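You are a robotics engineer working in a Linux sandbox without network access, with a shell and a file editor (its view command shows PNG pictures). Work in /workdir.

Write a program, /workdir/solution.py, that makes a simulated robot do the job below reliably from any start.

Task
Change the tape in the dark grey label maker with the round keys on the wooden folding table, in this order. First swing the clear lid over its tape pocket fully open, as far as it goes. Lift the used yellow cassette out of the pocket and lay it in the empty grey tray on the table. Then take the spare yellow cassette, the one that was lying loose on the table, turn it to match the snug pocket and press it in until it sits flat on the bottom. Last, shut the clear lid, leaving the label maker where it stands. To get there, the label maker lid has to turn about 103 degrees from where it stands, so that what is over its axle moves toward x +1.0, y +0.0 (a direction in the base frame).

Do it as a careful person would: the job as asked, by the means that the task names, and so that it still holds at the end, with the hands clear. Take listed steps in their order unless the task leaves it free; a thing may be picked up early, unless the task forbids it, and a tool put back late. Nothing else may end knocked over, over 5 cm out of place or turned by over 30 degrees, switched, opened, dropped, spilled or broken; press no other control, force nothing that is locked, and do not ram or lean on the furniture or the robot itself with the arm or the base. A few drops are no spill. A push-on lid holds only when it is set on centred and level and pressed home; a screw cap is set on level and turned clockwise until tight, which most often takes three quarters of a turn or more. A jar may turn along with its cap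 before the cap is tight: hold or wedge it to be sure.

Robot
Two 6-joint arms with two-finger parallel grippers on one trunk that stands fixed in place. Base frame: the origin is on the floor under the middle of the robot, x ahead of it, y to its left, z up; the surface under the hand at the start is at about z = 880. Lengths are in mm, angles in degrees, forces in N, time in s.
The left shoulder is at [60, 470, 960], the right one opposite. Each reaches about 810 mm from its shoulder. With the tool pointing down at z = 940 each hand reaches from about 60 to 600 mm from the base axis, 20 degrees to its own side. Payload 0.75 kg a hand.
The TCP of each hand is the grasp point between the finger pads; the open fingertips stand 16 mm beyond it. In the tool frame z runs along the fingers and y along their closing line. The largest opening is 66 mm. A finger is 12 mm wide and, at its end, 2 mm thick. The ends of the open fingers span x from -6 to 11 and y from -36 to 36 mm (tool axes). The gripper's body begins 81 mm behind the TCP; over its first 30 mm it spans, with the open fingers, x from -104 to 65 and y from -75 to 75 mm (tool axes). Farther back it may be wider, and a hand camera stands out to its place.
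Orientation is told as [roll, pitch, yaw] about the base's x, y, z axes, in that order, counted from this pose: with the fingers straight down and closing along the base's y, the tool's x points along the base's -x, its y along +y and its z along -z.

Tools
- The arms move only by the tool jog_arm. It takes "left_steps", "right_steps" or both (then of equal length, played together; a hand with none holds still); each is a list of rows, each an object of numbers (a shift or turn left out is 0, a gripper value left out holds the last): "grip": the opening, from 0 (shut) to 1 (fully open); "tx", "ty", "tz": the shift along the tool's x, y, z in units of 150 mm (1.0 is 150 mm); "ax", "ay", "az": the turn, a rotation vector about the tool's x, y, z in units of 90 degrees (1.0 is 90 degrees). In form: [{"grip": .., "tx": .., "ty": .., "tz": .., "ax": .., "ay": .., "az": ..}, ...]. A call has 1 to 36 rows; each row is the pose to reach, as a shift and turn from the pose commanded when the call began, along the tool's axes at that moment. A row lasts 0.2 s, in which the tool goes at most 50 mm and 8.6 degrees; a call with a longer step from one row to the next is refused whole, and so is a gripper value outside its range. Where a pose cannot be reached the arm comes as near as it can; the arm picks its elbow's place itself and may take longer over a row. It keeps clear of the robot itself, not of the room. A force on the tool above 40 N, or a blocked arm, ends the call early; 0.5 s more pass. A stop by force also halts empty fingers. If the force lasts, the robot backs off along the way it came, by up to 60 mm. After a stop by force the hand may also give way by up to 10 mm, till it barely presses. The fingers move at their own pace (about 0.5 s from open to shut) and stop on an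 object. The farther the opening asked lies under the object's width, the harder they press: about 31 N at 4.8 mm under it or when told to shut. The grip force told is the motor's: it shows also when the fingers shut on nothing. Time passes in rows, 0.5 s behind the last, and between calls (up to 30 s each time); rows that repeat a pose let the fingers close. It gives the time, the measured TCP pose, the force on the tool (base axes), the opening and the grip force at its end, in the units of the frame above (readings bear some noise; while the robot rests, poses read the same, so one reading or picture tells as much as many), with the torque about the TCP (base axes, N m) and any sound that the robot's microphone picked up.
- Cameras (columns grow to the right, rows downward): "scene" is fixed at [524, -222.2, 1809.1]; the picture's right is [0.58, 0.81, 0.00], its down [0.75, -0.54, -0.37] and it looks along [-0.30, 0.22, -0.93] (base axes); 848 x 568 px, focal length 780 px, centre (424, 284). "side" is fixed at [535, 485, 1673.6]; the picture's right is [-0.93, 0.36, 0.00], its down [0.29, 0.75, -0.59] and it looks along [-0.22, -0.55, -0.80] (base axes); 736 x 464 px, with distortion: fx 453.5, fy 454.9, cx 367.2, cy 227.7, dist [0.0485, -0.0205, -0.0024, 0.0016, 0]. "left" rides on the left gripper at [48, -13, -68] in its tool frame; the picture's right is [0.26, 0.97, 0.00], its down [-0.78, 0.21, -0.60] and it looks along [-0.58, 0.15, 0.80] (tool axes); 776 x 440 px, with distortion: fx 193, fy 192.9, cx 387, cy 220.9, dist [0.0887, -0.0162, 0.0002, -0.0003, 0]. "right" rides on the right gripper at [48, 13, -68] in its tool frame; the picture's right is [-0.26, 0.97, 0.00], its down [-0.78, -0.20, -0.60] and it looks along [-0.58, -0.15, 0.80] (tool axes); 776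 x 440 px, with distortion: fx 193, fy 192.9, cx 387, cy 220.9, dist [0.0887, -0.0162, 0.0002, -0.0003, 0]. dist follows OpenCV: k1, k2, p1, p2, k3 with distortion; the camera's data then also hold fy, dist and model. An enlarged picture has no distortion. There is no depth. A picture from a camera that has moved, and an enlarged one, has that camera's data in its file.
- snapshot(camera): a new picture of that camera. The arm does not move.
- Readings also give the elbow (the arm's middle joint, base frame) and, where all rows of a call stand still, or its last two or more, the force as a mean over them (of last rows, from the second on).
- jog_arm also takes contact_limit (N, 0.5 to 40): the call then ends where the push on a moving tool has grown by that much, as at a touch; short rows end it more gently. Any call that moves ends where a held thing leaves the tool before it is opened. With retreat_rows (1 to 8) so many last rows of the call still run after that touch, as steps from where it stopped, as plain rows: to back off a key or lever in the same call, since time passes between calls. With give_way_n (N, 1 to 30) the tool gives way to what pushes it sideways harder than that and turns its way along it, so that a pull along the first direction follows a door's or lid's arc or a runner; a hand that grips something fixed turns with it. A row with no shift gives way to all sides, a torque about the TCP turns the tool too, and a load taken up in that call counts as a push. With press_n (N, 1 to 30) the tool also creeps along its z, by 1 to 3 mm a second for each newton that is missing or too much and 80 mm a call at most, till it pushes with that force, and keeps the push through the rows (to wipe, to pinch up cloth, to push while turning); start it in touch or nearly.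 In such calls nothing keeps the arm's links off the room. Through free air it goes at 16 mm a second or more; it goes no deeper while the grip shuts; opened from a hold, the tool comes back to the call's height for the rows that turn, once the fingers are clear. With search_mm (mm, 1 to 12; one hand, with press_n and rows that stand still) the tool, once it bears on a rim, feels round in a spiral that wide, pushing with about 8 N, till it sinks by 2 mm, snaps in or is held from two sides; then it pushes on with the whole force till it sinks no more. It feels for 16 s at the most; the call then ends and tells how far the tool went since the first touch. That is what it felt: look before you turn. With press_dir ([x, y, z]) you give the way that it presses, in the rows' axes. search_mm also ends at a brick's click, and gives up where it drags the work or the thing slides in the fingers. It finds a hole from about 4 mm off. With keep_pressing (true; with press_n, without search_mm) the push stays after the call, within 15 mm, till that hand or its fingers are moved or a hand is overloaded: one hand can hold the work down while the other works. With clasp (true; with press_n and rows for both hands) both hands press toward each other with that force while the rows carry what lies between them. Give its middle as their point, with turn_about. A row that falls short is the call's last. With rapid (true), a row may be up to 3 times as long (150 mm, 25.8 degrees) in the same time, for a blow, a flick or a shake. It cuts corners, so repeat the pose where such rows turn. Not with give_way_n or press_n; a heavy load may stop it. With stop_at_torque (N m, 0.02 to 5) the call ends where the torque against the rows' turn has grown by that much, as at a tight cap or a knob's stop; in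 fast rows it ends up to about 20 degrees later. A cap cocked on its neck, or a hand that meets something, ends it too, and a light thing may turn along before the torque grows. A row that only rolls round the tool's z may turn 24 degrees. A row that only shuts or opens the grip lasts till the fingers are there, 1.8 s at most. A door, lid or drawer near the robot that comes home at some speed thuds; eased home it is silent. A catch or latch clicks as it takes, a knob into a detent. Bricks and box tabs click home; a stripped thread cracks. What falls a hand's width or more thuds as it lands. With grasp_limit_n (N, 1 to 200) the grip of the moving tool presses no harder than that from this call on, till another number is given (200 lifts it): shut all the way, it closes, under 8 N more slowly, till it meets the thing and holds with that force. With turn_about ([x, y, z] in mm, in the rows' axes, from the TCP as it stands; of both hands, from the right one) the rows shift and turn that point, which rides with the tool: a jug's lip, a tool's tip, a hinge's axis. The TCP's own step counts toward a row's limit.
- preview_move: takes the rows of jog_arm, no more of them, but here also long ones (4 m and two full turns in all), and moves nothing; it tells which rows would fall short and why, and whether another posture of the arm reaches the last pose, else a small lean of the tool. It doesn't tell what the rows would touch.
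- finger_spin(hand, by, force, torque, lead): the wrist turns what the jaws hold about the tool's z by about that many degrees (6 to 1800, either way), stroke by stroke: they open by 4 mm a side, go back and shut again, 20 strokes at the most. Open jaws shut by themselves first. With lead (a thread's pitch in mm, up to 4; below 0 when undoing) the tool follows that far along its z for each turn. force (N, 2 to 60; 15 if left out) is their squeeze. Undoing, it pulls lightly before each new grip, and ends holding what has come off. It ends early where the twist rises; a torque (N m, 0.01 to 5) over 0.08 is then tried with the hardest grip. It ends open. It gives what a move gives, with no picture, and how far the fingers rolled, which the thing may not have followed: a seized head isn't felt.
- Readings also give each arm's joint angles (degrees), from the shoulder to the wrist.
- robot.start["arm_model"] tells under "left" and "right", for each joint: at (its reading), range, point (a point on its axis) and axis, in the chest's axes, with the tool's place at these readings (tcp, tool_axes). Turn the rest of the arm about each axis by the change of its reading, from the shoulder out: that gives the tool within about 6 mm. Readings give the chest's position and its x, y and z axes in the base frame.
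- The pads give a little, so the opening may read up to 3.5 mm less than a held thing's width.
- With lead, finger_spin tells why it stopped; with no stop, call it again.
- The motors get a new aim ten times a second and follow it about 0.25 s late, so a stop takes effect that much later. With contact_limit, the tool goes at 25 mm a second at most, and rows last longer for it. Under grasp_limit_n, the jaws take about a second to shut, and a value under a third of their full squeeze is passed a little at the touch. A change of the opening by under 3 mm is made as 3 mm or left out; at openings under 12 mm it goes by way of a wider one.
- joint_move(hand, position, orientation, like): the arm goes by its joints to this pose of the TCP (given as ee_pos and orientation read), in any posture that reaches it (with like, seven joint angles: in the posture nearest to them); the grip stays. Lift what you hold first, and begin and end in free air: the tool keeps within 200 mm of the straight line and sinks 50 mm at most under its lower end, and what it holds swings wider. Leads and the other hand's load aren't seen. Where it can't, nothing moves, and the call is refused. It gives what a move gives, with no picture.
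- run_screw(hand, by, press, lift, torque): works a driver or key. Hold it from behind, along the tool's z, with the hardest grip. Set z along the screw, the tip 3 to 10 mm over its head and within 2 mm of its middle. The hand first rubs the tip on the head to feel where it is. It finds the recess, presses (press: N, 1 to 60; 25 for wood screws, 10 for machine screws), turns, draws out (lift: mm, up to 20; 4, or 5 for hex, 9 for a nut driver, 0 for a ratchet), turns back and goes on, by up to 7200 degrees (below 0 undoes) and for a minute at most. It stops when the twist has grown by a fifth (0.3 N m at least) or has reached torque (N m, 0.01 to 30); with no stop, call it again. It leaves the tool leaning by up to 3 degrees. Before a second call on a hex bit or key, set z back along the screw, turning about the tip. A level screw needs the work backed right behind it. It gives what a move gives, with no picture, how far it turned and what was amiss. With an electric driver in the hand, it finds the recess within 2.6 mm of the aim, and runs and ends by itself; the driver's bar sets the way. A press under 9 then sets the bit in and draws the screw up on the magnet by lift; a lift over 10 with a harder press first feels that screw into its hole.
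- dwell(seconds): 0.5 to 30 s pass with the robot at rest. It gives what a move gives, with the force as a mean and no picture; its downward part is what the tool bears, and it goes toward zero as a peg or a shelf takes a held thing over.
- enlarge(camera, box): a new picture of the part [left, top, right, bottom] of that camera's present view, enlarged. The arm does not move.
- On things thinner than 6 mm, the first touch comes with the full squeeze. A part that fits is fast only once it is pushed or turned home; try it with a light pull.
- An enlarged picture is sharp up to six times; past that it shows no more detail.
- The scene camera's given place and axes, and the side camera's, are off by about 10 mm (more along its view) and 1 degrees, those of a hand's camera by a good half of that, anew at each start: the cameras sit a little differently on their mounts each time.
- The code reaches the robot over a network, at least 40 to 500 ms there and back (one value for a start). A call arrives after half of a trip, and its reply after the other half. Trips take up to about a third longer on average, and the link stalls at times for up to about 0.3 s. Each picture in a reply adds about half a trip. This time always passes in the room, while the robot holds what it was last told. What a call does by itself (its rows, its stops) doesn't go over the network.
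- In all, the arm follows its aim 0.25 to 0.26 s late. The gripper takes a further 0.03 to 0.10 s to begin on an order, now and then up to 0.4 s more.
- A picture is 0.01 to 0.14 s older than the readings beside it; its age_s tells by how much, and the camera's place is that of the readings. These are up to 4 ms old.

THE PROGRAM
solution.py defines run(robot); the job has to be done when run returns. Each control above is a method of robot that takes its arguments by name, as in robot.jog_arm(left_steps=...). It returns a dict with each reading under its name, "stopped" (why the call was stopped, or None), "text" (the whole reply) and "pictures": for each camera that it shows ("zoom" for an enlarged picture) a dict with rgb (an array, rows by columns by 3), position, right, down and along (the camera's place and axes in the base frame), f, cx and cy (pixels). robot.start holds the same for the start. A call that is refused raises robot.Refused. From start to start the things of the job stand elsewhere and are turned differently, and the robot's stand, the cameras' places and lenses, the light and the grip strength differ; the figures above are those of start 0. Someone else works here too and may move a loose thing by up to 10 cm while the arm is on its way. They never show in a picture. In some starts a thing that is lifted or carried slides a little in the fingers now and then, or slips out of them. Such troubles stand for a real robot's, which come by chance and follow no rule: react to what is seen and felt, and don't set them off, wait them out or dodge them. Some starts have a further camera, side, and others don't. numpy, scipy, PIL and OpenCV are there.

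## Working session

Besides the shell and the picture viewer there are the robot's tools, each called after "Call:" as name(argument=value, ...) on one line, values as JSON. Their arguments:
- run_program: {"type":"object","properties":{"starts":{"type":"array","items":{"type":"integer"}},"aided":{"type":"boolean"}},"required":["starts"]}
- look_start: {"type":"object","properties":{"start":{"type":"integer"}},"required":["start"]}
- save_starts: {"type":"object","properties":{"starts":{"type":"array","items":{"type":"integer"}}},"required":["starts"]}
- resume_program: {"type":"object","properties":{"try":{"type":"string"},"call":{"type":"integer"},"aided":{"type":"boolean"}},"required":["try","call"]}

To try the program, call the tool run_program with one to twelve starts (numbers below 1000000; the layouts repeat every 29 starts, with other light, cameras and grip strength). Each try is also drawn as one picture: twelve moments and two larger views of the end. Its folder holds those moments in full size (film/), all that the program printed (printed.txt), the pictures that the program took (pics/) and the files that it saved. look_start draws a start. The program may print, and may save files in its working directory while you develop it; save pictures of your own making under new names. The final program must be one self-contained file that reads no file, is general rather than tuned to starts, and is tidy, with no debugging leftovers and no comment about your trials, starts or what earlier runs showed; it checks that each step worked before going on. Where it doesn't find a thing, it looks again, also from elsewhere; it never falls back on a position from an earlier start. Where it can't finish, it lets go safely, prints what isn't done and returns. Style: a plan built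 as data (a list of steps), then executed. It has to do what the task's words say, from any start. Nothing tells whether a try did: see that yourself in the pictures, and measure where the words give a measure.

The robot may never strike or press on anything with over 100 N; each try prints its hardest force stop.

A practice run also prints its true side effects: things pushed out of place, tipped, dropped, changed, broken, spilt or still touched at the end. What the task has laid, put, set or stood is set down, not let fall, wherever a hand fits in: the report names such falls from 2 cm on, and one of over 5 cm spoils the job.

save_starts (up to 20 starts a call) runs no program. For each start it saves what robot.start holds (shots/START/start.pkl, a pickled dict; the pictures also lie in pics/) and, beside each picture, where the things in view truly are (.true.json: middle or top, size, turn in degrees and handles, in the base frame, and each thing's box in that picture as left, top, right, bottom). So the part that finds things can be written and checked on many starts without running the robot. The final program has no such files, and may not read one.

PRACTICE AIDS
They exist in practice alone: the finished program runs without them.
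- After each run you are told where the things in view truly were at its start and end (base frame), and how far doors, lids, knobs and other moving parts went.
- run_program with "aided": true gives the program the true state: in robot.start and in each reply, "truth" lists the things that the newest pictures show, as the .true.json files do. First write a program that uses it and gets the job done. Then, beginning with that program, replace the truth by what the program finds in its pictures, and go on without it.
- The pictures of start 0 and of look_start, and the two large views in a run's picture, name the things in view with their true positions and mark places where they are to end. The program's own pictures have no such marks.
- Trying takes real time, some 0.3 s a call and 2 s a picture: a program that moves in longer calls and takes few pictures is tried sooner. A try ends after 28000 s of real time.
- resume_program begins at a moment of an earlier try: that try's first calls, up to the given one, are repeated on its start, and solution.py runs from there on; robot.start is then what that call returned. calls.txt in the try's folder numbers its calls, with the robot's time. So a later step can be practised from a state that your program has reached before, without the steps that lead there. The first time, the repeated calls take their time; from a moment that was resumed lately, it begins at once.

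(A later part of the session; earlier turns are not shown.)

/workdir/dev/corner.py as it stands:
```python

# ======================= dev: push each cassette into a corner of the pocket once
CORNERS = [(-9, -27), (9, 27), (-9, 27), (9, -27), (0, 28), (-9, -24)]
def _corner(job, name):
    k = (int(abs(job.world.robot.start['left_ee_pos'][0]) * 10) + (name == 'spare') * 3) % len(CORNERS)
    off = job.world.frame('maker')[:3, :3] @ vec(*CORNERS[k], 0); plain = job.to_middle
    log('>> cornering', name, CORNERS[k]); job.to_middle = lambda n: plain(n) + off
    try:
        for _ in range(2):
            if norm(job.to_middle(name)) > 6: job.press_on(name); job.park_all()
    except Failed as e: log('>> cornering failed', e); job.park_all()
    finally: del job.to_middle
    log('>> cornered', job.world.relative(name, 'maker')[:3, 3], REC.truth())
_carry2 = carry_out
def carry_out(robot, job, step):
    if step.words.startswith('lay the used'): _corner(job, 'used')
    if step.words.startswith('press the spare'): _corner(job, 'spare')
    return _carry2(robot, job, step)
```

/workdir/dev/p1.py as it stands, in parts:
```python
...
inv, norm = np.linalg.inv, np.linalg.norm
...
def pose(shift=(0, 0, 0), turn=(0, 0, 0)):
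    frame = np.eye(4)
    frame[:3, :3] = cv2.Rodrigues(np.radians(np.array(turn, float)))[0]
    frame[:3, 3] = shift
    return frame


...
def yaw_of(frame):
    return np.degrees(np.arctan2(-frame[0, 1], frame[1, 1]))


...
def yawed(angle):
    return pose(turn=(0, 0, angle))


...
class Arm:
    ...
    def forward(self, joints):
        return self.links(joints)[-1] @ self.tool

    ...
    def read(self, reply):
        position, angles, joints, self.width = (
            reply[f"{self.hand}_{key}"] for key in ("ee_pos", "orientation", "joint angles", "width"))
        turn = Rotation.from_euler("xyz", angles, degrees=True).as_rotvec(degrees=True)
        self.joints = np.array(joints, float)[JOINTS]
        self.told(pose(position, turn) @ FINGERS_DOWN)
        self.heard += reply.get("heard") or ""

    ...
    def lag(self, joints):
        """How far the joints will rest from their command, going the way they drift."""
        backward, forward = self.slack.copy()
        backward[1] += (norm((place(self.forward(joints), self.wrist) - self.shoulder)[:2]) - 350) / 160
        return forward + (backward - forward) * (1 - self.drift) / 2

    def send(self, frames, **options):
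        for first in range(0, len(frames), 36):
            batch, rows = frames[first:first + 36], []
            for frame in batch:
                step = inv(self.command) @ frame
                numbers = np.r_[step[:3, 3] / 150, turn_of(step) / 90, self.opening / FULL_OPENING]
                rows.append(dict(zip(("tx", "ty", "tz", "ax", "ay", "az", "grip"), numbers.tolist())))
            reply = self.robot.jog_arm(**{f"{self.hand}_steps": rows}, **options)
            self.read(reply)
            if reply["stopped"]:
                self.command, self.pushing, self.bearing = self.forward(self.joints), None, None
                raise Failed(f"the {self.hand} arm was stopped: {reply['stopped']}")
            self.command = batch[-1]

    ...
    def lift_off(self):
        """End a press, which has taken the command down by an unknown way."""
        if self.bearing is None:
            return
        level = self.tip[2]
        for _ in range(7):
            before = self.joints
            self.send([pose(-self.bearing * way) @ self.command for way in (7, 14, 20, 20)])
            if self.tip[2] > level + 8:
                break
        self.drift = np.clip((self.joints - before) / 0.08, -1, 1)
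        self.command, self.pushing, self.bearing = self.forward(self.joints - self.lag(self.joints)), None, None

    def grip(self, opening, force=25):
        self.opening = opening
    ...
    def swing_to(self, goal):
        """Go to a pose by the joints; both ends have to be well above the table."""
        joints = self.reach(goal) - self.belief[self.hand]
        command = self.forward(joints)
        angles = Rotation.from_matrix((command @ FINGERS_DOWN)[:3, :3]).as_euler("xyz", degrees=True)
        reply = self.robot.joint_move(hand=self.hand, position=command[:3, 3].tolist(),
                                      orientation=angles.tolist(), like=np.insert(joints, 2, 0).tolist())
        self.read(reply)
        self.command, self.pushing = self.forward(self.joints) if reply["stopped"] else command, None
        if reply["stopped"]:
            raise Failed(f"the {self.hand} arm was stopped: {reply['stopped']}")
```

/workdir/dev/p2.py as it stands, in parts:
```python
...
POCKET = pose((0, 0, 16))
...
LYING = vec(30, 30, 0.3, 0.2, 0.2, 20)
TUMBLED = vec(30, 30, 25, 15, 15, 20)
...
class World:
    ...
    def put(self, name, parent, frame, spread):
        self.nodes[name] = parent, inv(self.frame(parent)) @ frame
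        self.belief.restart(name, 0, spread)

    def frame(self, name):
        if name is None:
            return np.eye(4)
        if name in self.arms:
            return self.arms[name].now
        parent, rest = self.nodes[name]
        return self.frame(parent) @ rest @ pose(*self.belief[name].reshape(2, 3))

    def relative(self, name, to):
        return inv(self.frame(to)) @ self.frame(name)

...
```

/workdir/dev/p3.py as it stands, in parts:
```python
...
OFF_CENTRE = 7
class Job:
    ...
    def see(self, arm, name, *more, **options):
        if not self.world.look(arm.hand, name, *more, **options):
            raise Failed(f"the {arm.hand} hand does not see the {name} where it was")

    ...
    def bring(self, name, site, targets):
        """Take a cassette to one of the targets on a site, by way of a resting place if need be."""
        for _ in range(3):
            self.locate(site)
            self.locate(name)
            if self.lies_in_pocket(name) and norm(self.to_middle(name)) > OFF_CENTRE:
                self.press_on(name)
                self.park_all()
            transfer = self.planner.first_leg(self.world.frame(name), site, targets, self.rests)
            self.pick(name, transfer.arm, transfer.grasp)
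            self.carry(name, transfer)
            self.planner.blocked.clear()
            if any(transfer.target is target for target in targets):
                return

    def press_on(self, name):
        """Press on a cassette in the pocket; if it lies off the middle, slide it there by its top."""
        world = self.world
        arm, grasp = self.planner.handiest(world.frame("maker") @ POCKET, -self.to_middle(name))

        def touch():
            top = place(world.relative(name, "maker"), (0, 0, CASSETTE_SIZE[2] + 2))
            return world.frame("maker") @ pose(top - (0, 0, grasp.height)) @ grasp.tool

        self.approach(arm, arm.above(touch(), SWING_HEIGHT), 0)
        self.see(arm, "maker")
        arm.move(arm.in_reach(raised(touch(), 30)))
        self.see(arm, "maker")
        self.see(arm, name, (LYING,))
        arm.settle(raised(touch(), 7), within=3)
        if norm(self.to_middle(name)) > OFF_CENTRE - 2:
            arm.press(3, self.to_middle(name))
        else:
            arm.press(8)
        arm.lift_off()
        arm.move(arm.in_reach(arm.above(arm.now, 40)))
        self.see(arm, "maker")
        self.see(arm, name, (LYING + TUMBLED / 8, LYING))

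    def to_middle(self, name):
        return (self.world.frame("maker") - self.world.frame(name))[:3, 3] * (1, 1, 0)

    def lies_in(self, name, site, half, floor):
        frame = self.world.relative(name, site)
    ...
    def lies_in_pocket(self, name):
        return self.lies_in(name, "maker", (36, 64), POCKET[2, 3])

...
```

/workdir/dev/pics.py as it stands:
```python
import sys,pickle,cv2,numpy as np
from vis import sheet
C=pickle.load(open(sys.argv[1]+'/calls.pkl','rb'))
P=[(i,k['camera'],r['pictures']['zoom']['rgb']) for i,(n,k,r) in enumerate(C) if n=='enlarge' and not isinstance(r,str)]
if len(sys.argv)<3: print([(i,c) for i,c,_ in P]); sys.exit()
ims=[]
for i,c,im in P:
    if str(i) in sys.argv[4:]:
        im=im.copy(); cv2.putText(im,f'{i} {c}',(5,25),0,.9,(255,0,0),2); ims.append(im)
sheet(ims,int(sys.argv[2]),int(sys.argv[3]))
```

```bash
cd /workdir/dev && python3 - <<'E'
def edit(f,*pairs):
    p=open(f).read()
    for a,b in pairs:
        assert p.count(a)==1,(a,p.count(a)); p=p.replace(a,b)
    open(f,'w').write(p)
edit('p1.py',
('''    def send(self, frames, **options):
''','''    def resume(self):
        """Work out the command from where the arm rests, after the robot has changed it."""
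        self.command, self.pushing, self.bearing = self.forward(self.joints - self.lag(self.joints)), None, None

    def send(self, frames, **options):
'''),
('''                self.command, self.pushing, self.bearing = self.forward(self.joints), None, None
''','''                self.resume()
'''),
('''        self.command, self.pushing, self.bearing = self.forward(self.joints - self.lag(self.joints)), None, None

    def grip''','''        self.resume()

    def grip'''),
('''        self.command, self.pushing = self.forward(self.joints) if reply["stopped"] else command, None
        if reply["stopped"]:
''','''        self.command, self.pushing = command, None
        if reply["stopped"]:
            self.resume()
'''))
edit('p3.py',
('''            if self.lies_in_pocket(name) and norm(self.to_middle(name)) > OFF_CENTRE:
''','''            if OFF_CENTRE < norm(self.to_middle(name)) < 40:
'''),
('''        self.see(arm, name, (LYING + TUMBLED / 8, LYING))
''','''        self.see(arm, name, (LYING + TUMBLED / 8, LYING))
        if self.lies_in_pocket(name):
            yaw = yaw_of(world.relative(name, "maker"))
            flat = pose(-self.to_middle(name)) @ world.frame("maker") @ POCKET @ yawed(yaw)
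            world.put(name, "maker", flat, LYING / 10)
'''))
E
awk 'length>120{print FILENAME": "FNR}' p1.py p2.py p3.py; for s in 16 9; do echo == $s; sed -n '/>> cornering/,$p' ../runs/023_start$s/log.txt | grep ">>\|==\|!!\| press \|plan" | cut -c1-170; done
```

```text
== 16
>> cornering used (-9, -24)
89 press l [ -6.8 -12.4  36.5]  w0.0 F[-13.  24.   7.]  | lid 105 bay [511,0,896] -91 t0 U[506,-11,905] -90 t0 S[357,153,889] 148 t0
103 press l [ -6.4 -19.9  37.7]  w0.0 F[-14.  24.  -1.]  | lid 105 bay [511,0,896] -91 t0 U[504,-18,905] -90 t0 S[357,153,889] 148 t0
>> cornered [ -6.  -18.3  16.5] | lid 105 bay [511,0,896] -91 t0 U[504,-18,905] -90 t0 S[357,153,889] 148 t0
== lay the used cassette in the tray
124 press r [-0.7 -7.6 36. ]  w0.0 F[-14. -22.   4.]  | lid 105 bay [511,0,896] -91 t0 U[510,-9,905] -90 t0 S[357,153,889] 148 t0
  plan right cost 12.0 head 0 lean 38 spin 0 tray [0. 0. 4.] -30
== put the spare cassette in the pocket
  plan left cost 13.7 head 0 lean 35 spin 0 maker [ 0.  0. 16.] 0
>> cornering spare (-9, 27)
197 press r [-1.8 17.  36.4]  w0.0 F[-12. -24.   8.]  | lid 105 bay [511,0,896] -91 t0 U[414,-285,893] -118 t0 S[509,17,905] 88 t0
>> cornered [-7.4 21.7 16.3] | lid 105 bay [511,0,896] -91 t0 U[414,-285,893] -118 t0 S[504,22,905] 89 t0
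== press the spare cassette flat
217 press l [ 3.5  8.9 36.9]  w0.0 F[-15.  23.   7.]  | lid 105 bay [511,0,896] -91 t0 U[414,-285,893] -118 t0 S[514,8,905] 89 t0
== shut the lid
231 press l [-27.8  50.3  50.4]  w0.0 F[11. -7. 14.]  | lid 2 bay [511,0,896] -91 t0 U[414,-285,893] -118 t0 S[513,4,905] 89 t0
232 press l [-28.   50.7  48. ]  w0.0 F[10. -6. 20.] click | lid -0 bay [511,0,896] -91 t0 U[414,-285,893] -118 t0 S[513,4,905] 89 t0
== see that the used cassette still lies in the tray
== 9
>> cornering used (-9, 27)
65 press r [-3.2 17.7 35.9]  w0.0 F[-10. -19.   8.]  | lid 105 bay [461,-49,896] -89 t0 U[458,-31,905] -90 t0 S[412,154,889] -120 t0
81 press r [-9.6 24.6 36.8]  w0.0 F[ -7. -14.  -2.]  | lid 105 bay [461,-49,896] -89 t0 U[452,-26,905] -90 t0 S[412,154,889] -120 t0
>> cornered [-9.6 23.6 16.3] | lid 105 bay [461,-49,896] -89 t0 U[451,-26,905] -89 t0 S[412,154,889] -120 t0
== lay the used cassette in the tray
98 press r [-1.3  4.4 36. ]  w0.0 F[12. 21.  9.]  | lid 105 bay [461,-49,896] -89 t0 U[458,-41,905] -89 t0 S[412,154,889] -120 t0
  plan right cost 1.2 head 0 lean 27 spin 0 tray [0. 0. 4.] -60
== put the spare cassette in the pocket
  plan left cost 1.0 head 0 lean 12 spin 0 maker [-195.   50.    0.] 0
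  plan right cost 0.5 head 0 lean 27 spin 0 maker [ 0.  0. 16.] 0
>> cornering spare (-9, -24)
190 press r [ -6.5 -21.9  36.1]  w0.0 F[13. 19.  9.]  | lid 105 bay [461,-49,896] -89 t0 U[325,-334,893] -158 t0 S[454,-68,905] -88 t0
>> cornered [ -9.2 -20.6  16.5] | lid 105 bay [461,-49,896] -89 t0 U[325,-334,893] -158 t0 S[453,-70,905] -88 t0
== press the spare cassette flat
203 press r [ 1.2 -5.6 36.6]  w0.0 F[-12. -18.   8.]  | lid 105 bay [461,-49,896] -89 t0 U[325,-334,893] -158 t0 S[463,-54,905] -88 t0
== shut the lid
217 press r [-27.5 -46.6  48.6]  w0.0 F[10.  4. 15.] click | lid -0 bay [461,-49,896] -89 t0 U[325,-334,893] -158 t0 S[463,-52,905] -88 t0
== see that the used cassette still lies in the tray
```

```bash
cd /workdir/dev && python3 - <<'E'
p=open('p3.py').read()
a='''            yaw = yaw_of(world.relative(name, "maker"))
            flat = pose(-self.to_middle(name)) @ world.frame("maker") @ POCKET @ yawed(yaw)
            world.put(name, "maker", flat, LYING / 10)
'''
b='''            seen = world.relative(name, "maker")
            flat = pose((*seen[:2, 3], 0)) @ POCKET @ yawed(yaw_of(seen))
            world.put(name, "maker", world.frame("maker") @ flat, LYING / 10)
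'''
assert a in p; open('p3.py','w').write(p.replace(a,b))
E
cat p1.py p2.py p3.py harness.py corner.py > ../solution.py && python3 -m py_compile ../solution.py
```

```text
(no output)
```

Call:
run_program(starts=[26,29,18], aided=true)

```text
start 26: the program ran to its end; ended at 334 s after 319 calls; force stops 0; side effects: cassette on the floor; cassette was dropped, not set down; picture: runs/024_start26/film.png
truly, at the start (base frame, mm): label maker lid middle [508.0, 50.0, 925.0], turned to -0.0 degrees (shut 0.0, open 105.0); label tape cassette middle [510.0, 50.0, 905.0], turned -90.0 degrees; odds and ends tray middle [407.0, -178.0, 895.0], turned 3.0 degrees; spare tape cassette middle [383.0, 232.0, 889.0], turned 81.0 degrees; label maker tape bay top [510.0, 50.0, 896.0], turned -90.0 degrees; label maker power key middle [372.0, 85.0, 923.0], slid to -0.0 (shut 0.0, open 4.0); label maker socks key middle [407.0, 90.0, 923.0], slid to -0.0 (shut 0.0, open 4.0); label maker print key middle [372.0, 15.0, 923.0], slid to -0.0 (shut 0.0, open 4.0); label maker towels key middle [407.0, 50.0, 923.0], slid to -0.0 (shut 0.0, open 4.0); label maker sheets key middle [407.0, 10.0, 923.0], slid to -0.0 (shut 0.0, open 4.0); label maker middle [450.0, 10.0, 900.0], turned -90.0 degrees; stain brush middle [570.0, 240.0, 897.0], turned -80.0 degrees; sponge middle [570.0, 370.0, 896.0]; label maker cord middle [660.0, 62.0, 890.0]; yellow dishcloth middle [393.0, -452.0, 881.0], its own corners [[299.0, -358.0, 881.0], [286.0, -526.0, 881.0], [482.0, -542.0, 883.0], [496.0, -375.0, 881.0]], 100% lying open; label maker plug middle [690.0, 175.0, 894.0], turned 0.0 degrees
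truly, at the end (base frame, mm): label maker lid middle [563.0, 49.0, 968.0], turned to 105.0 degrees (shut 0.0, open 105.0); label tape cassette middle [248.0, 138.0, 9.0], turned -13.0 degrees; odds and ends tray middle [407.0, -178.0, 895.0], turned 3.0 degrees; spare tape cassette middle [383.0, 232.0, 889.0], turned 81.0 degrees; label maker tape bay top [510.0, 49.0, 896.0], turned -90.0 degrees; label maker power key middle [372.0, 85.0, 923.0], slid to -0.0 (shut 0.0, open 4.0); label maker socks key middle [407.0, 90.0, 923.0], slid to -0.0 (shut 0.0, open 4.0); yellow dishcloth middle [393.0, -452.0, 881.0], its own corners [[299.0, -358.0, 881.0], [286.0, -526.0, 881.0], [482.0, -542.0, 883.0], [496.0, -375.0, 881.0]], 100% lying open; label maker towels key middle [407.0, 50.0, 923.0], slid to -0.0 (shut 0.0, open 4.0); label maker print key middle [372.0, 15.0, 923.0], slid to -0.0 (shut 0.0, open 4.0); label maker sheets key middle [407.0, 10.0, 923.0], slid to -0.0 (shut 0.0, open 4.0); label maker middle [450.0, 10.0, 900.0], turned -90.0 degrees
truly, parts that move: label maker lid turns from 0 (shut) to 105 (open) degrees: -0 at the start, -0 to 105 on the way, 105 at the end; label maker power key slides from 0 (shut) to 4 (open) mm: -0 at the start, -0 to -0 on the way, -0 at the end; label maker socks key slides from 0 (shut) to 4 (open) mm: -0 at the start, -0 to -0 on the way, -0 at the end; label maker print key slides from 0 (shut) to 4 (open) mm: -0 at the start, -0 to -0 on the way, -0 at the end; label maker towels key slides from 0 (shut) to 4 (open) mm: -0 at the start, -0 to -0 on the way, -0 at the end; label maker sheets key slides from 0 (shut) to 4 (open) mm: -0 at the start, -0 to -0 on the way, -0 at the end; kitchen scale tare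 button slides from 0 (shut) to 2 (open) mm: -0 at the start, -0 to -0 on the way, -0 at the end
lay the used cassette in the tray: the left arm was stopped: stopped in row 25 (left hand): the held thing left the tool; the commanded pose is now the measured one
lay the used cassette in the tray: the used is not to be seen
lay the used cassette in the tray: not done yet
lay the used cassette in the tray: the used is not to be seen
lay the used cassette in the tray: the used is not to be seen
lay the used cassette in the tray: not done yet
lay the used cassette in the tray: the used is not to be seen
lay the used cassette in the tray: the used is not to be seen
lay the used cassette in the tray: not done yet
lay the used cassette in the tray: the used is not to be seen
lay the used cassette in the tray: the used is not to be seen
lay the used cassette in the tray: not done yet
lay the used cassette in the tray: the used is not to be seen
lay the used cassette in the tray: the used is not to be seen
lay the used cassette in the tray: not done yet
Not done: lay the used cassette in the tray; put the spare cassette in the pocket; press the spare cassette flat; shut the lid; see that the used cassette still lies in the tray

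start 29: the program ran to its end; ended at 434 s after 301 calls; force stops 0; side effects: none; picture: runs/024_start29/film.png
truly, at the start (base frame, mm): label maker lid middle [458.0, 100.0, 925.0], turned to -0.0 degrees (shut 0.0, open 105.0); label tape cassette middle [460.0, 100.0, 905.0], turned -90.0 degrees; odds and ends tray middle [311.0, -193.0, 895.0], turned -128.0 degrees; spare tape cassette middle [398.0, 282.0, 889.0], turned -17.0 degrees; label maker tape bay top [460.0, 100.0, 896.0], turned -90.0 degrees; label maker power key middle [322.0, 135.0, 923.0], slid to -0.0 (shut 0.0, open 4.0); label maker socks key middle [357.0, 140.0, 923.0], slid to -0.0 (shut 0.0, open 4.0); label maker towels key middle [357.0, 100.0, 923.0], slid to -0.0 (shut 0.0, open 4.0); label maker print key middle [322.0, 65.0, 923.0], slid to -0.0 (shut 0.0, open 4.0); label maker sheets key middle [357.0, 60.0, 923.0], slid to -0.0 (shut 0.0, open 4.0); label maker middle [400.0, 60.0, 900.0], turned -90.0 degrees; stain brush middle [520.0, 290.0, 897.0], turned -80.0 degrees; label maker cord middle [610.0, 112.0, 890.0]; sponge middle [520.0, 420.0, 896.0]; label maker plug middle [640.0, 225.0, 894.0], turned 0.0 degrees; brass door key middle [635.0, 295.0, 881.0], turned -70.0 degrees
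truly, at the end (base frame, mm): label maker lid middle [464.0, 93.0, 925.0], turned to -0.0 degrees (shut 0.0, open 105.0); label tape cassette middle [295.0, -180.0, 893.0], turned -128.0 degrees; odds and ends tray middle [311.0, -193.0, 895.0], turned -128.0 degrees; spare tape cassette middle [466.0, 91.0, 905.0], turned -92.0 degrees; label maker tape bay top [466.0, 93.0, 896.0], turned -92.0 degrees; label maker power key middle [329.0, 132.0, 923.0], slid to -0.0 (shut 0.0, open 4.0); label maker socks key middle [364.0, 136.0, 923.0], slid to -0.0 (shut 0.0, open 4.0); label maker towels key middle [363.0, 96.0, 923.0], slid to -0.0 (shut 0.0, open 4.0); label maker print key middle [327.0, 62.0, 923.0], slid to -0.0 (shut 0.0, open 4.0); yellow dishcloth middle [343.0, -402.0, 881.0], its own corners [[249.0, -308.0, 881.0], [236.0, -476.0, 881.0], [432.0, -492.0, 883.0], [446.0, -325.0, 881.0]], 100% lying open; label maker sheets key middle [362.0, 56.0, 923.0], slid to -0.0 (shut 0.0, open 4.0); label maker middle [405.0, 55.0, 900.0], turned -92.0 degrees; stain brush middle [520.0, 290.0, 897.0], turned -80.0 degrees; kitchen scale tare button middle [514.0, -335.0, 899.0], slid to -0.0 (shut 0.0, open 2.0); sponge middle [520.0, 420.0, 896.0]
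truly, parts that move: label maker lid turns from 0 (shut) to 105 (open) degrees: -0 at the start, -0 to 105 on the way, -0 at the end; label maker power key slides from 0 (shut) to 4 (open) mm: -0 at the start, -0 to -0 on the way, -0 at the end; label maker socks key slides from 0 (shut) to 4 (open) mm: -0 at the start, -0 to -0 on the way, -0 at the end; label maker towels key slides from 0 (shut) to 4 (open) mm: -0 at the start, -0 to -0 on the way, -0 at the end; label maker print key slides from 0 (shut) to 4 (open) mm: -0 at the start, -0 to -0 on the way, -0 at the end; label maker sheets key slides from 0 (shut) to 4 (open) mm: -0 at the start, -0 to -0 on the way, -0 at the end; kitchen scale tare button slides from 0 (shut) to 2 (open) mm: -0 at the start, -0 to -0 on the way, -0 at the end; stain kit drawer slides from 0 (shut) to 336 (open) mm: 0 at the start, 0 to 0 on the way, 0 at the end
lay the used cassette in the tray: the used cassette did not get down to its place
putting the used cassette back: the used cassette did not get down to its place
lay the used cassette in the tray: not done yet
The tape is changed and the lid is shut.

start 18: the program ran to its end; ended at 294 s after 202 calls; force stops 0; side effects: none; picture: runs/024_start18/film.png
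truly, at the start (base frame, mm): label maker lid middle [458.0, 0.0, 925.0], turned to -0.0 degrees (shut 0.0, open 105.0); label tape cassette middle [460.0, 0.0, 905.0], turned -90.0 degrees; odds and ends tray middle [344.0, -297.0, 895.0], turned 75.0 degrees; spare tape cassette middle [357.0, 127.0, 889.0], turned -33.0 degrees; label maker tape bay top [460.0, 0.0, 896.0], turned -90.0 degrees; label maker power key middle [322.0, 35.0, 923.0], slid to -0.0 (shut 0.0, open 4.0); label maker socks key middle [357.0, 40.0, 923.0], slid to -0.0 (shut 0.0, open 4.0); label maker print key middle [322.0, -35.0, 923.0], slid to -0.0 (shut 0.0, open 4.0); label maker towels key middle [357.0, 0.0, 923.0], slid to -0.0 (shut 0.0, open 4.0); label maker sheets key middle [357.0, -40.0, 923.0], slid to -0.0 (shut 0.0, open 4.0); label maker middle [400.0, -40.0, 900.0], turned -90.0 degrees; stain brush middle [520.0, 190.0, 897.0], turned -80.0 degrees; sponge middle [520.0, 320.0, 896.0]; label maker cord middle [610.0, 12.0, 890.0]; label maker plug middle [640.0, 125.0, 894.0], turned 0.0 degrees; brass door key middle [635.0, 195.0, 881.0], turned -70.0 degrees
truly, at the end (base frame, mm): label maker lid middle [458.0, -1.0, 925.0], turned to -0.0 degrees (shut 0.0, open 105.0); label tape cassette middle [344.0, -295.0, 893.0], turned -135.0 degrees; odds and ends tray middle [344.0, -297.0, 895.0], turned 75.0 degrees; spare tape cassette middle [462.0, 3.0, 905.0], turned 90.0 degrees; label maker tape bay top [460.0, -1.0, 896.0], turned -91.0 degrees; label maker power key middle [322.0, 35.0, 923.0], slid to -0.0 (shut 0.0, open 4.0); label maker print key middle [322.0, -35.0, 923.0], slid to -0.0 (shut 0.0, open 4.0); label maker sheets key middle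 [357.0, -40.0, 923.0], slid to -0.0 (shut 0.0, open 4.0); label maker socks key middle [357.0, 40.0, 923.0], slid to -0.0 (shut 0.0, open 4.0); yellow dishcloth middle [343.0, -502.0, 881.0], its own corners [[249.0, -408.0, 881.0], [236.0, -576.0, 881.0], [432.0, -592.0, 883.0], [446.0, -425.0, 881.0]], 100% lying open; label maker towels key middle [357.0, 0.0, 923.0], slid to -0.0 (shut 0.0, open 4.0); label maker middle [400.0, -41.0, 900.0], turned -91.0 degrees; sponge middle [520.0, 320.0, 896.0]; stain brush middle [520.0, 190.0, 897.0], turned -80.0 degrees; kitchen scale tare button middle [514.0, -435.0, 899.0], slid to -0.0 (shut 0.0, open 2.0)
truly, parts that move: label maker lid turns from 0 (shut) to 105 (open) degrees: -0 at the start, -0 to 105 on the way, -0 at the end; label maker power key slides from 0 (shut) to 4 (open) mm: -0 at the start, -0 to -0 on the way, -0 at the end; label maker socks key slides from 0 (shut) to 4 (open) mm: -0 at the start, -0 to -0 on the way, -0 at the end; label maker print key slides from 0 (shut) to 4 (open) mm: -0 at the start, -0 to -0 on the way, -0 at the end; label maker towels key slides from 0 (shut) to 4 (open) mm: -0 at the start, -0 to -0 on the way, -0 at the end; label maker sheets key slides from 0 (shut) to 4 (open) mm: -0 at the start, -0 to -0 on the way, -0 at the end; kitchen scale tare button slides from 0 (shut) to 2 (open) mm: -0 at the start, -0 to -0 on the way, -0 at the end
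The tape is changed and the lid is shut.
```

```bash
cd /workdir/dev && sed -n '/== lay the used/,$p' ../runs/024_start26/log.txt | cut -c1-200 | head -50
```

```text
== lay the used cassette in the tray
72   obs scene tray OK 0.70,0.70,0.70,0.70,0.70,0.70,0.70 [ 411.9 -183.4  881.8] -87.2 t0.2 
73   obs scene used OK 0.68,0.68,0.55,0.28,0.00,0.40,0.27 [506.4  21.1 897.9] 0.9 t0.3 
74   obs scene tray OK 0.69,0.69,0.69,0.69,0.69,0.69,0.69 [ 412.  -183.6  881.7] -87.2 t0.2 
75   obs scene used OK 0.68,0.69,0.69,0.69,0.00,0.69,0.69 [506.2  21.1 897.9] 1.0 t0.3 
76 swing_to l [-71.5   3.3 147.3] e[-3.6  1.5 -8.4] w0.0 F[-14.  20.  -7.]  
77   obs left maker OK 0.74 [515.7  42.2 881.7] -0.9 t0.3 
78 move l [ -9.5 -23.7  64.7] e[-0.3 -2.5 -1.3] w0.0 F[-18.  24.  -5.]  
79   obs left maker OK 0.68,0.68,0.13,0.11,0.11,0.06,0.68 [516.   41.9 881.5] -0.8 t0.3 
80   obs left used OK 1.00 [507.5  20.5 897.6] 0.4 t0.3 
81 move l [ -8.1 -22.4  41.2] e[ 0.1 -0.8 -1.8] w0.0 F[ 4. -6.  5.]  
82 press l [-0.9 -5.2 35.9]  w0.0 F[ 15. -22.  11.]  | lid 105 bay [510,49,896] -90 t0 U[509,43,905] -89 t0 S[383,232,889] 81 t0
83 lift_off l [ 2.2 -0.8 52.3]  w0.0 F[-18.  20.  -5.]  | lid 105 bay [510,49,896] -90 t0 U[509,47,905] -89 t0 S[383,232,889] 81 t0
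84 move l [-5.7  0.8 94.3] e[-1.1 -0.6  2. ] w0.0 F[-1.  2. -8.]  
85   obs left maker OK 0.77 [515.9  42.  881.5] -0.8 t0.3 
86   obs left used OK 0.23,0.97 [516.3  39.1 898.4] -0.3 t4.3 
87 move l [-12.4   2.4 136.2] e[-1.3  0.4  1.3] w0.0 F[ 22. -26.   6.]  
88 swing_to l [-348.3  219.   205.3] e[ 1.8 -3.6 -3.5] w0.0 F[ 4. -9.  7.]  
  plan left cost 3.8 head 0 lean 31 spin 0 maker [-195.  -50.    0.] 0
90 grip l [-349.6  221.5  204.8]  w66.0 F[ 3. -6.  3.]  
91 swing_to l [-63.1  21.  131.8] e[-3.9  2.  -9. ] w66.0 F[-12.  17.  -5.]  
92   obs left maker OK 0.76 [515.9  42.  881.5] -0.9 t0.3 
93   obs left used OK 0.97 [515.6  39.3 897.5] 0.4 t0.3 
94 move l [-1.9 -1.4 53. ] e[-0.  1.  0.] w66.0 F[-18.  19.  -3.]  
95   obs left maker OK 0.70,0.11,0.19,0.12,0.70,0.16,0.34 [515.8  42.1 881.5] -0.8 t0.3 
96   obs left used OK 1.00 [515.1  39.4 897.5] 0.2 t0.3 
97 move l [ 1.3 -4.6 44.9] e[ 2.2 -1.9  4.9] w66.0 F[ 2. -2.  6.]  
98 move l [ 0.1 -2.7 37.8] e[ 1.  -0.1 -2.2] w66.0 F[ 18. -23.   2.]  
99 move l [-2.3 -1.8 36.3] e[-1.4  0.9 -3.7] w66.0 F[ 6. -7. -6.]  
100 move l [-1.5 -3.1 39.5] e[-0.6 -0.4 -0.5] w66.0 F[-2.  2. -7.]  
101 move l [ 0.1 -2.7 22. ] e[ 0.9 -0.   1. ] w66.0 F[ 2. -2.  6.]  
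102 grip l [ 0.6 -2.5 21.8]  w59.1 F[-11.  13.   1.]  | lid 105 bay [510,49,896] -90 t0 U[509,46,905] -89 t0 S[383,232,889] 81 t0
103 move l [-1.7 -0.9 48.1] e[-0.7  1.8 -4.9] w59.1 F[-1.  2. -9.]  | lid 105 bay [510,49,896] -90 t0 U[508,48,931] -88 t1 S[383,232,889] 81 t0
104   obs left used OK 0.76 [513.   40.8 923.2] 1.0 t2.6 hold [1.4 0.1 1.6] [ 0.3 -1.8 -0.4]
105 !! move Failed('the left arm was stopped: stopped in row 25 (left hand): the held thing left the tool; the commanded pose is now the measured one')
106 grip l [-197.8  -46.9   63.8]  w0.0 F[-0. -2.  1.]  | lid 105 bay [510,49,896] -90 t0 U[248,138,9] -13 t0 S[383,232,889] 81 t0
107 move l [-221.1  -33.1  119.4] e[  0.7   1.2 -14.4] w0.0 F[ 1. -4. -6.]  
108 swing_to l [-348.2  218.9  204.8] e[ 1.8 -3.6 -4. ] w0.0 F[ 4. -9.  6.]  
109   obs scene tray OK 0.70,0.70,0.70,0.70,0.70,0.70,0.70 [ 412.  -183.8  881.5] -87.2 t0.2 
112   obs side used NO 0.28 [390.  171.  881.5] 0.0 t0.0 
113   obs side used NO 0.23 [465.8 -82.5 891.5] -90.0 t0.0 
114   obs side used NO 0.28 [390.  171.  881.5] 0.0 t0.0 
115   obs side used NO 0.23 [465.8 -82.5 891.5] -90.0 t0.0 
116 grip l [-349.5  220.8  204.2]  w66.0 F[ 2. -7.  6.]  
117 swing_to l [-189.3   75.7  193.3] e[-1.4  0.9 -5.9] w66.0 F[-11.  14. -12.]  
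119 swing_to l [-188.8  282.2  192.3] e[ 2.  -2.6 -7.4] w66.0 F[11. -7.  8.]  
121   obs left used NO 0.21 [387.  186.  881.5] -6.0 t0.0 
122   obs left used NO 0.20 [387.  186.  881.5] -6.0 t0.0 
123 swing_to l [-348.4  219.4  204.9] e[ 1.6 -3.1 -3.9] w66.0 F[  5. -10.   5.]  
124 grip r [-343.8 -319.8  201.6]  w66.0 F[ 1. -3. -3.]  
```

```bash
cd /workdir/dev && sed -n '/== lay the used/,/== put the spare/p' ../runs/024_start29/log.txt | cut -c1-200 | head -120
```

```text
== lay the used cassette in the tray
75   obs scene tray OK 0.98 [ 313.6 -190.1  881.7] -38.0 t0.1 
76   obs scene used OK 1.00 [472.1  77.7 897.8] -1.0 t0.0 
77   obs scene tray OK 0.98 [ 314.  -190.3  881.7] -38.0 t0.1 
78   obs scene used OK 1.00 [472.3  77.7 897.8] -1.0 t0.0 
79 swing_to l [-31.7   0.8 148.9] e[-2.9  1.3 -7.2] w0.0 F[-18.  19. -10.]  
80   obs left maker OK 0.73 [463.8 100.4 881.7] -0.8 t0.0 
81 move l [  5.9 -20.6  61.3] e[-2.9  1.9 -4.7] w0.0 F[-11.  11.  -0.]  
82   obs left maker OK 0.66,0.66 [464.6  99.7 881.5] -0.7 t0.0 
83   obs left used OK 0.97 [473.   77.2 897.5] -0.9 t0.1 
84 move l [  7.7 -20.9  41.2] e[-1.   1.6 -1.8] w0.0 F[ 3. -5.  7.]  
85 press l [-0.3 -0.9 34.2]  w0.0 F[ 18. -20.  10.]  | lid 104.8 bay [461,97,896] -91 t0 U[461,92,905] -92 t0 S[398,282,889] -17 t0
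86 lift_off l [-0.1  1.2 50.6]  w0.0 F[-16.  16.  -7.]  | lid 104.8 bay [461,97,896] -91 t0 U[460,93,905] -92 t0 S[398,282,889] -17 t0
87 move l [-2.2  5.7 74.7] e[  2.    2.2 -15.9] w0.0 F[-2.  1. -9.]  
88   obs left maker OK 0.79 [464.6  99.7 881.5] -0.6 t0.0 
89   obs left used OK 0.00,1.00 [462.8  96.  898.2] -2.2 t0.8 
90 move l [ -9.9  12.3 126.1] e[ 3.3  1.5 -8.8] w0.0 F[ -1.   2. -10.]  
91 swing_to l [-295.6  163.2  206. ] e[ 0.7 -3.7 -4.2] w0.0 F[  6. -12.   7.]  
  plan left cost 3.5 head 0 lean 22 spin 0 maker [ -15. -125.    0.] -60
93 grip l [-296.6  164.2  205.1]  w65.5 F[ 2.  2. -2.]  
94 swing_to l [-56.1  21.7 133.1] e[-4.9  2.8 -6.9] w65.5 F[-14.  14.  -6.]  
95   obs left maker OK 0.73 [465.   99.8 881.3] -1.1 t0.0 
96   obs left used OK 1.00 [463.7  95.9 897.3] -2.4 t0.0 
97 move l [-5.3 -1.8 49.7] e[-2.9  1.7 -2.3] w65.5 F[-15.  16.  -2.]  
98   obs left maker OK 0.68,0.19,0.00,0.00,0.68,0.00 [464.3 100.5 881.5] -1.2 t0.0 
99   obs left used OK 1.00 [462.7  96.8 897.5] -2.6 t0.0 
100 move l [-3.1 -2.3 38.4] e[-1.6  1.5 -1.6] w65.5 F[ 2. -2.  6.]  
101 move l [-1.4 -2.6 38.7] e[ 0.   1.1 -1.3] w65.5 F[-15.  16.  -2.]  
102 move l [-1.  -4.6 41.2] e[ 0.4 -0.9  1.2] w65.5 F[-8.  7. -3.]  
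103 move l [-1.  -4.6 41.4] e[ 0.4 -0.9  1.4] w65.5 F[ 7. -9. -1.]  
104 move l [-2.2 -4.  40.9] e[-0.8 -0.3  0.9] w65.5 F[ 17. -19.   0.]  
105 move l [-2.8 -4.8 18.3] e[-1.4 -1.  -1.7] w65.5 F[ 3. -3.  6.]  
106 grip l [-1.7 -3.7 18. ]  w59.0 F[ 1. -3.  8.]  | lid 104.8 bay [461,97,896] -91 t0 U[461,93,905] -92 t0 S[398,282,889] -17 t0
107 move l [ 0.6 -4.9 63.2] e[ 2.  -1.2 11.2] w59.0 F[ -1.   1. -10.]  | lid 104.8 bay [461,97,896] -91 t0 U[463,92,950] -92 t2 S[398,282,889] -17 t0
108   obs left used OK 0.70 [465.2  95.2 942.1] -2.3 t1.4 hold [-0.2  0.1 -1.7] [ 0.3 -1.7 -0.5]
109 move l [ -19.9 -118.6   53.3] e[-0.3 -0.4 -2.4] w59.0 F[-18.  23.  -6.]  | lid 104.8 bay [461,97,896] -91 t0 U[439,-22,940] -151 t1 S[398,282,889] -17 t0
110   obs left maker OK 0.85 [467.5  96.8 882.2] 0.4 t0.0 
111   obs left used OK 0.79 [441.2 -24.3 942.9] -60.0 t3.1 hold [-1.3  0.  -1.2] [ 0.4 -0.7 -0.4]
112 move l [ -15.6 -123.7   30.2] e[ 0.1  0.1 -0.7] w59.0 F[-19.  24.  -4.]  | lid 104.8 bay [461,97,896] -91 t0 U[451,-27,907] -152 t2 S[398,282,889] -17 t0
113   obs left used OK 0.65 [453.7 -28.2 909.1] -60.2 t0.5 hold [-1.3 -0.  -1.3] [ 0.4 -1.1 -0.1]
114 move l [ -13.9 -125.6   13.6] e[ 1.8 -1.8 13.4] w59.0 F[ 11. -12.  20.]  | lid 104.8 bay [461,97,896] -91 t0 U[452,-28,890] -151 t2 S[398,282,889] -17 t0
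115 move l [ -13.5 -126.3   13.7] e[ 2.2 -2.4 19.4] w59.0 F[  9. -11.  24.]  
116 move l [ -13.1 -126.8   13.8] e[ 2.7 -3.  25.6] w59.0 F[ 4. -2. 24.]  | lid 104.8 bay [461,97,896] -91 t0 U[452,-29,891] -151 t3 S[398,282,889] -17 t0
117 move l [ -12.  -128.3   14. ] e[ 3.8 -4.4 31.7] w59.0 F[ 9. -8. 29.]  | lid 104.8 bay [461,97,896] -91 t0 U[453,-30,891] -151 t3 S[398,282,889] -17 t0
118 grip l [ -11.8 -128.6   13.9]  w59.0 F[ 7. -6. 29.]  | lid 104.8 bay [461,97,896] -91 t0 U[453,-31,891] -151 t3 S[398,282,889] -17 t0
119 move l [-6.8 -1.5 65.1] e[-0.7 -1.5  2.6] w59.0 F[ 15. -19.  -1.]  | lid 104.8 bay [461,97,896] -91 t0 U[460,96,945] -95 t2 S[398,282,889] -17 t0
120   obs left used OK 0.67 [461.5  95.5 944.8] -2.4 t1.2 hold [-0.3  0.1 -1.7] [ 0.5 -2.6 -0.5]
121 move l [-6.4 -1.4 48.8] e[-1.1 -1.5  2.5] w59.0 F[ 3. -2.  6.]  | lid 104.8 bay [461,97,896] -91 t0 U[459,97,929] -95 t3 S[398,282,889] -17 t0
122 move l [-5.4  0.9 46. ] e[-0.2  0.8 -0.3] w59.0 F[ 2. -4.  7.]  | lid 104.8 bay [461,97,896] -91 t0 U[460,99,926] -95 t3 S[398,282,889] -17 t0
123   obs left used OK 0.73 [462.9  97.5 925.7] -3.0 t0.3 hold [-0.1  0.1 -1.9] [ 0.5 -3.1 -0.3]
124 move l [-2.2 -2.3 26.3] e[ 2.9 -2.4 10.7] w59.0 F[ 7. -9. 18.]  | lid 104.8 bay [461,97,896] -91 t0 U[463,96,907] -95 t3 S[398,282,889] -17 t0
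125 move l [-1.5 -2.9 26.4] e[ 3.6 -3.  16.7] w59.0 F[ 4. -6. 20.]  | lid 104.8 bay [461,97,896] -91 t0 U[463,95,906] -95 t2 S[398,282,889] -17 t0
126 move l [ 0.5 -4.5 26. ] e[ 5.6 -4.6 22.4] w59.0 F[ 4. -6. 24.]  | lid 104.8 bay [463,95,896] -91 t0 U[465,94,906] -95 t2 S[398,282,889] -17 t0
127 move l [ 1.3 -5.9 25.8] e[ 6.4 -5.9 28.2] w59.0 F[ 2. -4. 26.]  | lid 104.8 bay [464,94,896] -91 t0 U[466,92,906] -95 t2 S[398,282,889] -17 t0
128 move l [ 3.3 -8.4 27.4] e[ 2.1 -2.6  9.9] w59.0 F[ 3. -4. -4.]  | lid 104.8 bay [464,93,896] -92 t0 U[468,90,907] -95 t3 S[398,282,889] -17 t0
129 move l [ 3.3 -9.2 25.9] e[ 2.  -3.3 14.3] w59.0 F[ 4. -5. 18.]  | lid 104.9 bay [464,93,896] -92 t0 U[467,89,906] -95 t2 S[398,282,889] -17 t0
130 move l [ 4.  -9.6 25.8] e[ 2.7 -3.7 20.2] w59.0 F[ 4. -7. 24.]  | lid 104.9 bay [465,93,896] -92 t0 U[468,89,906] -95 t2 S[398,282,889] -17 t0
131 move l [  5.4 -10.6  25.7] e[ 4.2 -4.7 26.1] w59.0 F[-2. -2. 26.]  | lid 104.9 bay [466,92,896] -92 t0 U[469,87,906] -96 t2 S[398,282,889] -17 t0
132 grip l [  4.6 -13.2  25.8]  w65.9 F[ 1. -8. 26.]  | lid 104.9 bay [466,92,896] -92 t0 U[469,87,905] -96 t0 S[398,282,889] -17 t0
133 move l [  5.5 -13.8  38.4] e[ 0.8 -0.6  0.7] w65.9 F[-2.  2. -9.]  
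134 move l [-36.9   5.4 138.8] e[ 0.3 -1.9  3.9] w65.9 F[ 14. -17.   2.]  
135 swing_to l [-294.   170.5  206.3] e[ 2.2 -4.6 -3.9] w65.9 F[  4. -11.   7.]  
136   obs scene tray OK 0.98 [ 315.6 -191.4  882.1] -38.1 t0.2 
138   obs scene used OK 1.00 [472.7  89.5 897.9] -6.0 t0.0 
139   obs scene tray OK 0.98 [ 315.6 -191.3  882. ] -38.1 t0.2 
140   obs scene used OK 0.99 [472.8  89.6 897.7] -5.9 t0.1 
141   obs scene tray OK 0.98 [ 315.6 -191.2  881.9] -38.1 t0.2 
142   obs scene used OK 0.99 [472.7  89.6 897.6] -5.9 t0.1 
143 grip l [-295.6  172.6  205.1]  w0.0 F[ 4. -8.  3.]  
144 swing_to l [-47.6  16.5 148.4] e[-3.8  1.4 -7.2] w0.0 F[-14.  16.  -5.]  
145   obs left maker OK 0.72 [467.6  96.5 882.1] 0.4 t0.0 
146 move l [ 4.7 -5.5 62.2] e[ 0.1  1.2 -3.4] w0.0 F[-14.  18.  -3.]  
147   obs left maker OK 0.90 [468.6  95.8 881.9] 0.3 t0.0 
148   obs left used OK 1.00 [471.   90.5 897.6] -4.0 t0.1 
149 move l [ 3.9 -5.1 43.6] e[1.7 0.1 0.9] w0.0 F[ 3. -4.  8.]  
150 press l [ 3.1 -3.1 35.3]  w0.0 F[ 15. -18.  13.]  | lid 104.9 bay [466,92,896] -92 t0 U[469,88,905] -96 t0 S[398,282,889] -17 t0
151 lift_off l [ 1.9  1.3 44.4]  w0.0 F[-15.  16.  -4.]  | lid 104.9 bay [466,92,896] -92 t0 U[467,91,905] -96 t0 S[398,282,889] -17 t0
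152 move l [-4.   3.2 68.8] e[ -0.4  -0.4 -15.5] w0.0 F[ -1.   2. -10.]  
153   obs left maker OK 0.89 [468.9  95.6 881.9] 0.2 t0.0 
154   obs left used OK 1.00 [468.7  94.6 898.5] -4.2 t0.9 
155 move l [-23.3  11.8 125.1] e[-0.9  1.3 -9.7] w0.0 F[ 4. -5. -6.]  
156 swing_to l [-296.2  171.6  205.9] e[ 2.1 -3.9 -4. ] w0.0 F[  6. -12.   7.]  
  plan left cost 0.6 head 0 lean 22 spin 180 maker [-195.  -50.    0.] 0
158 grip l [-297.6  172.9  204.9]  w65.5 F[  4. -10.   4.]  
159 swing_to l [-53.4  25.4 132.6] e[-4.   1.8 -7.4] w65.5 F[-12.  15.  -6.]  
160   obs left maker OK 0.82 [469.3  95.6 881.8] -0.3 t0.0 
161   obs left used OK 1.00 [469.1  94.4 897.8] -4.7 t0.0 
162 move l [-1.9 -0.8 52.3] e[-0.6 -0.2  0.3] w65.5 F[-15.  15.  -3.]  
163   obs left maker OK 0.70 [468.9  95.9 881.9] -0.4 t0.0 
164   obs left used OK 1.00 [468.8  95.  897.9] -4.9 t0.0 
165 move l [ 0.2 -2.1 39.3] e[ 0.3 -1.2 -0.7] w65.5 F[ 3. -3.  7.]  
166 move l [-2.6  1.2 51.7] e[-2.4  2.1 11.6] w65.5 F[  9. -11.  -4.]  
167 move l [ 0.5 -0.3 42.5] e[0.6 0.6 2.5] w65.5 F[-16.  16.  -4.]  
168 move l [ 0.7 -0.5 42.5] e[0.8 0.4 2.5] w65.5 F[-5.  6.  2.]  
169 move l [ 1.  -0.4 38.2] e[ 1.1  0.5 -1.8] w65.5 F[-8. 11. -0.]  
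170 move l [ 1.3 -2.6 23.2] e[ 1.4 -1.7  3.2] w65.5 F[ 3. -2.  7.]  
171 move l [ 1.1 -2.4 18.9] e[ 1.2 -1.5  2.1] w65.5 F[ 4. -4.  7.]  
172 grip l [ 0.9 -2.6 18.4]  w59.0 F[-1. -0.  7.]  | lid 104.9 bay [466,92,896] -92 t0 U[466,89,905] -97 t0 S[398,282,889] -17 t0
173 move l [-1.2 -1.9 53.2] e[-1.1 -1.   1.2] w59.0 F[ -1.   1. -10.]  | lid 104.9 bay [466,92,896] -92 t0 U[464,90,940] -96 t0 S[398,282,889] -17 t0
174   obs left used OK 1.00 [467.9  93.6 931.7] -4.9 t2.0 hold [ 0.6  0.  -0.5] [ 0.5  1.9 -0.2]
175 move l [-199.4  -49.2   63.7] e[-0.1 -2.8  6.1] w59.0 F[ 3. -6.  5.]  | lid 104.9 bay [466,92,896] -92 t0 U[266,46,949] -92 t2 S[398,282,889] -17 t0
176   obs left maker NO 0.36,0.00,0.35,0.00,0.35,0.35 [468.9  95.9 881.9] -0.4 t0.0 
176   obs left maker NO 0.34,0.00,0.36,0.00,0.35,0.36 [468.9  95.9 881.9] -0.4 t0.0 
177   obs scene maker OK 0.80 [469.2  95.4 881.9] -1.4 t0.0 
178   obs left used OK 0.99 [267.7  47.8 941. ] -1.1 t3.5 hold [ 1.7 -0.  -0.1] [ 0.5 -1.7 -0.1]
179 move l [-192.9  -49.8   32.8] e[0.5 0.2 0.9] w59.0 F[ 2. -3.  7.]  | lid 104.9 bay [466,92,896] -92 t0 U[272,49,918] -92 t1 S[398,282,889] -17 t0
180   obs left used OK 0.99 [274.7  50.  909.8] -1.2 t1.3 hold [ 1.2 -0.1  0.7] [ 0.6 -0.3 -0.1]
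181 move l [-192.5  -50.4    3.1] e[ 1.3 -0.4  0.9] w59.0 F[-1.  3.  8.]  | lid 104.9 bay [466,92,896] -92 t0 U[272,49,889] -92 t0 S[398,282,889] -17 t0
182 grip l [-192.5  -50.4    3.2]  w65.9 F[-2.  4. -1.]  | lid 104.9 bay [466,92,896] -92 t0 U[272,48,889] -92 t0 S[398,282,889] -17 t0
183 move l [-192.8  -49.7   35.6] e[1.  0.4 0.8] w65.9 F[-1.  2. -9.]  
184 move l [-224.1  -28.7  133.4] e[ 0.  -0.5 -1.4] w65.9 F[  1.   1. -10.]  
185 swing_to l [-302.3  163.   205.8] e[ 0.8 -4.4 -4.1] w65.9 F[  3. -13.   7.]  
186   obs scene tray OK 0.98 [ 315.7 -191.5  881.8] -37.9 t0.3 
187   obs scene used OK 0.72 [274.2  50.2 882. ] -1.6 t0.1 
  plan right cost 1.3 head 0 lean 31 spin 0 tray [0. 0. 4.] 0
188 grip r [-290.6 -374.3  204.9]  w65.9 F[ 1.  1. -1.]  
189 swing_to r [-240.7  -83.9  117.4] e[-0.8 -4.  -7.6] w65.9 F[ -2. -19.  -4.]  
190   obs right maker OK 0.73 [469.5  95.9 882.2] -1.8 t0.0 
191   obs right used OK 0.99 [274.1  52.3 882.1] -2.3 t0.0 
192 move r [-194.6  -47.6   38.3] e[0.4 2.8 1.3] w65.9 F[ -4. -20.  -1.]  
```

```bash
cd /workdir/dev && python3 - <<'E' | cut -c1-500 | head -40
import pickle
C=pickle.load(open('../runs/024_start26/calls.pkl','rb'))
n,k,r=C[105]; print(n,len(k['left_steps'])); print(r['text'][:1500])
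for t in r.get('truth',[]):
    if 'cassette' in t['name'] or 'table' in t['name']: print(t)
print(C[104][2].get('clock'),C[103][2].get('clock'))
E
python3 pics.py ../runs/024_start29 2 700 108 110 111 113; ls ../runs/024_start26/film
```

```text
jog_arm 26
clock: 163.2
left_ee_pos: [317.6, 14.9, 959.3]
left_orientation: [4.8, -32.2, -3.1]
left_ft_force: [-1.0, -1.8, 1.1]
left_moment: [0.24, -0.02, 0.12]
left_width: 15.8
left_finger_force: 0.0
left_joint angles: [72.1, 28.9, 0.0, 73.8, -33.4, 72.8, 79.2]
left_elbow: [120.9, 282.2, 1193.9]
right_ee_pos: [157.0, -266.1, 1094.7]
right_orientation: [2.6, -11.2, -1.9]
right_ft_force: [1.2, 2.0, 2.9]
right_moment: [-0.18, 0.07, -0.05]
right_width: 0.0
right_finger_force: 16.0
right_joint angles: [73.4, -28.9, 0.0, 111.4, -10.1, 92.0, 74.2]
right_elbow: [33.9, -559.0, 1251.0]
left joints allow a turn about the tool's z of: [250.0, -90.0]
chest position: [0.1, 0.1, 960.1]
chest axes: [[1.0, 0.0, 0.0], [0.0, 1.0, 0.0], [0.0, 0.0, 1.0]]
heard: thud, thud
stopped in row 25 (left hand): the held thing left the tool; the commanded pose is now the measured one
{'name': 'label tape cassette', 'centre': [252.0, 138.0, 13.0], 'size': [60.0, 44.0, 18.0], 'yaw': -7.0, 'tilt': 6, 'foot_top_z': [0.0, 25.0]}
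{'name': 'spare tape cassette', 'centre': [383.0, 232.0, 889.0], 'size': [60.0, 44.0, 18.0], 'yaw': 81.0, 'tilt': 0, 'foot_top_z': [880.0, 898.0]}
None 156.5
00_0s.png
01_17s.png
02_44s.png
03_63s.png
04_85s.png
05_112s.png
06_134s.png
07_173s.png
08_206s.png
09_241s.png
10_298s.png
11_334s.png
```

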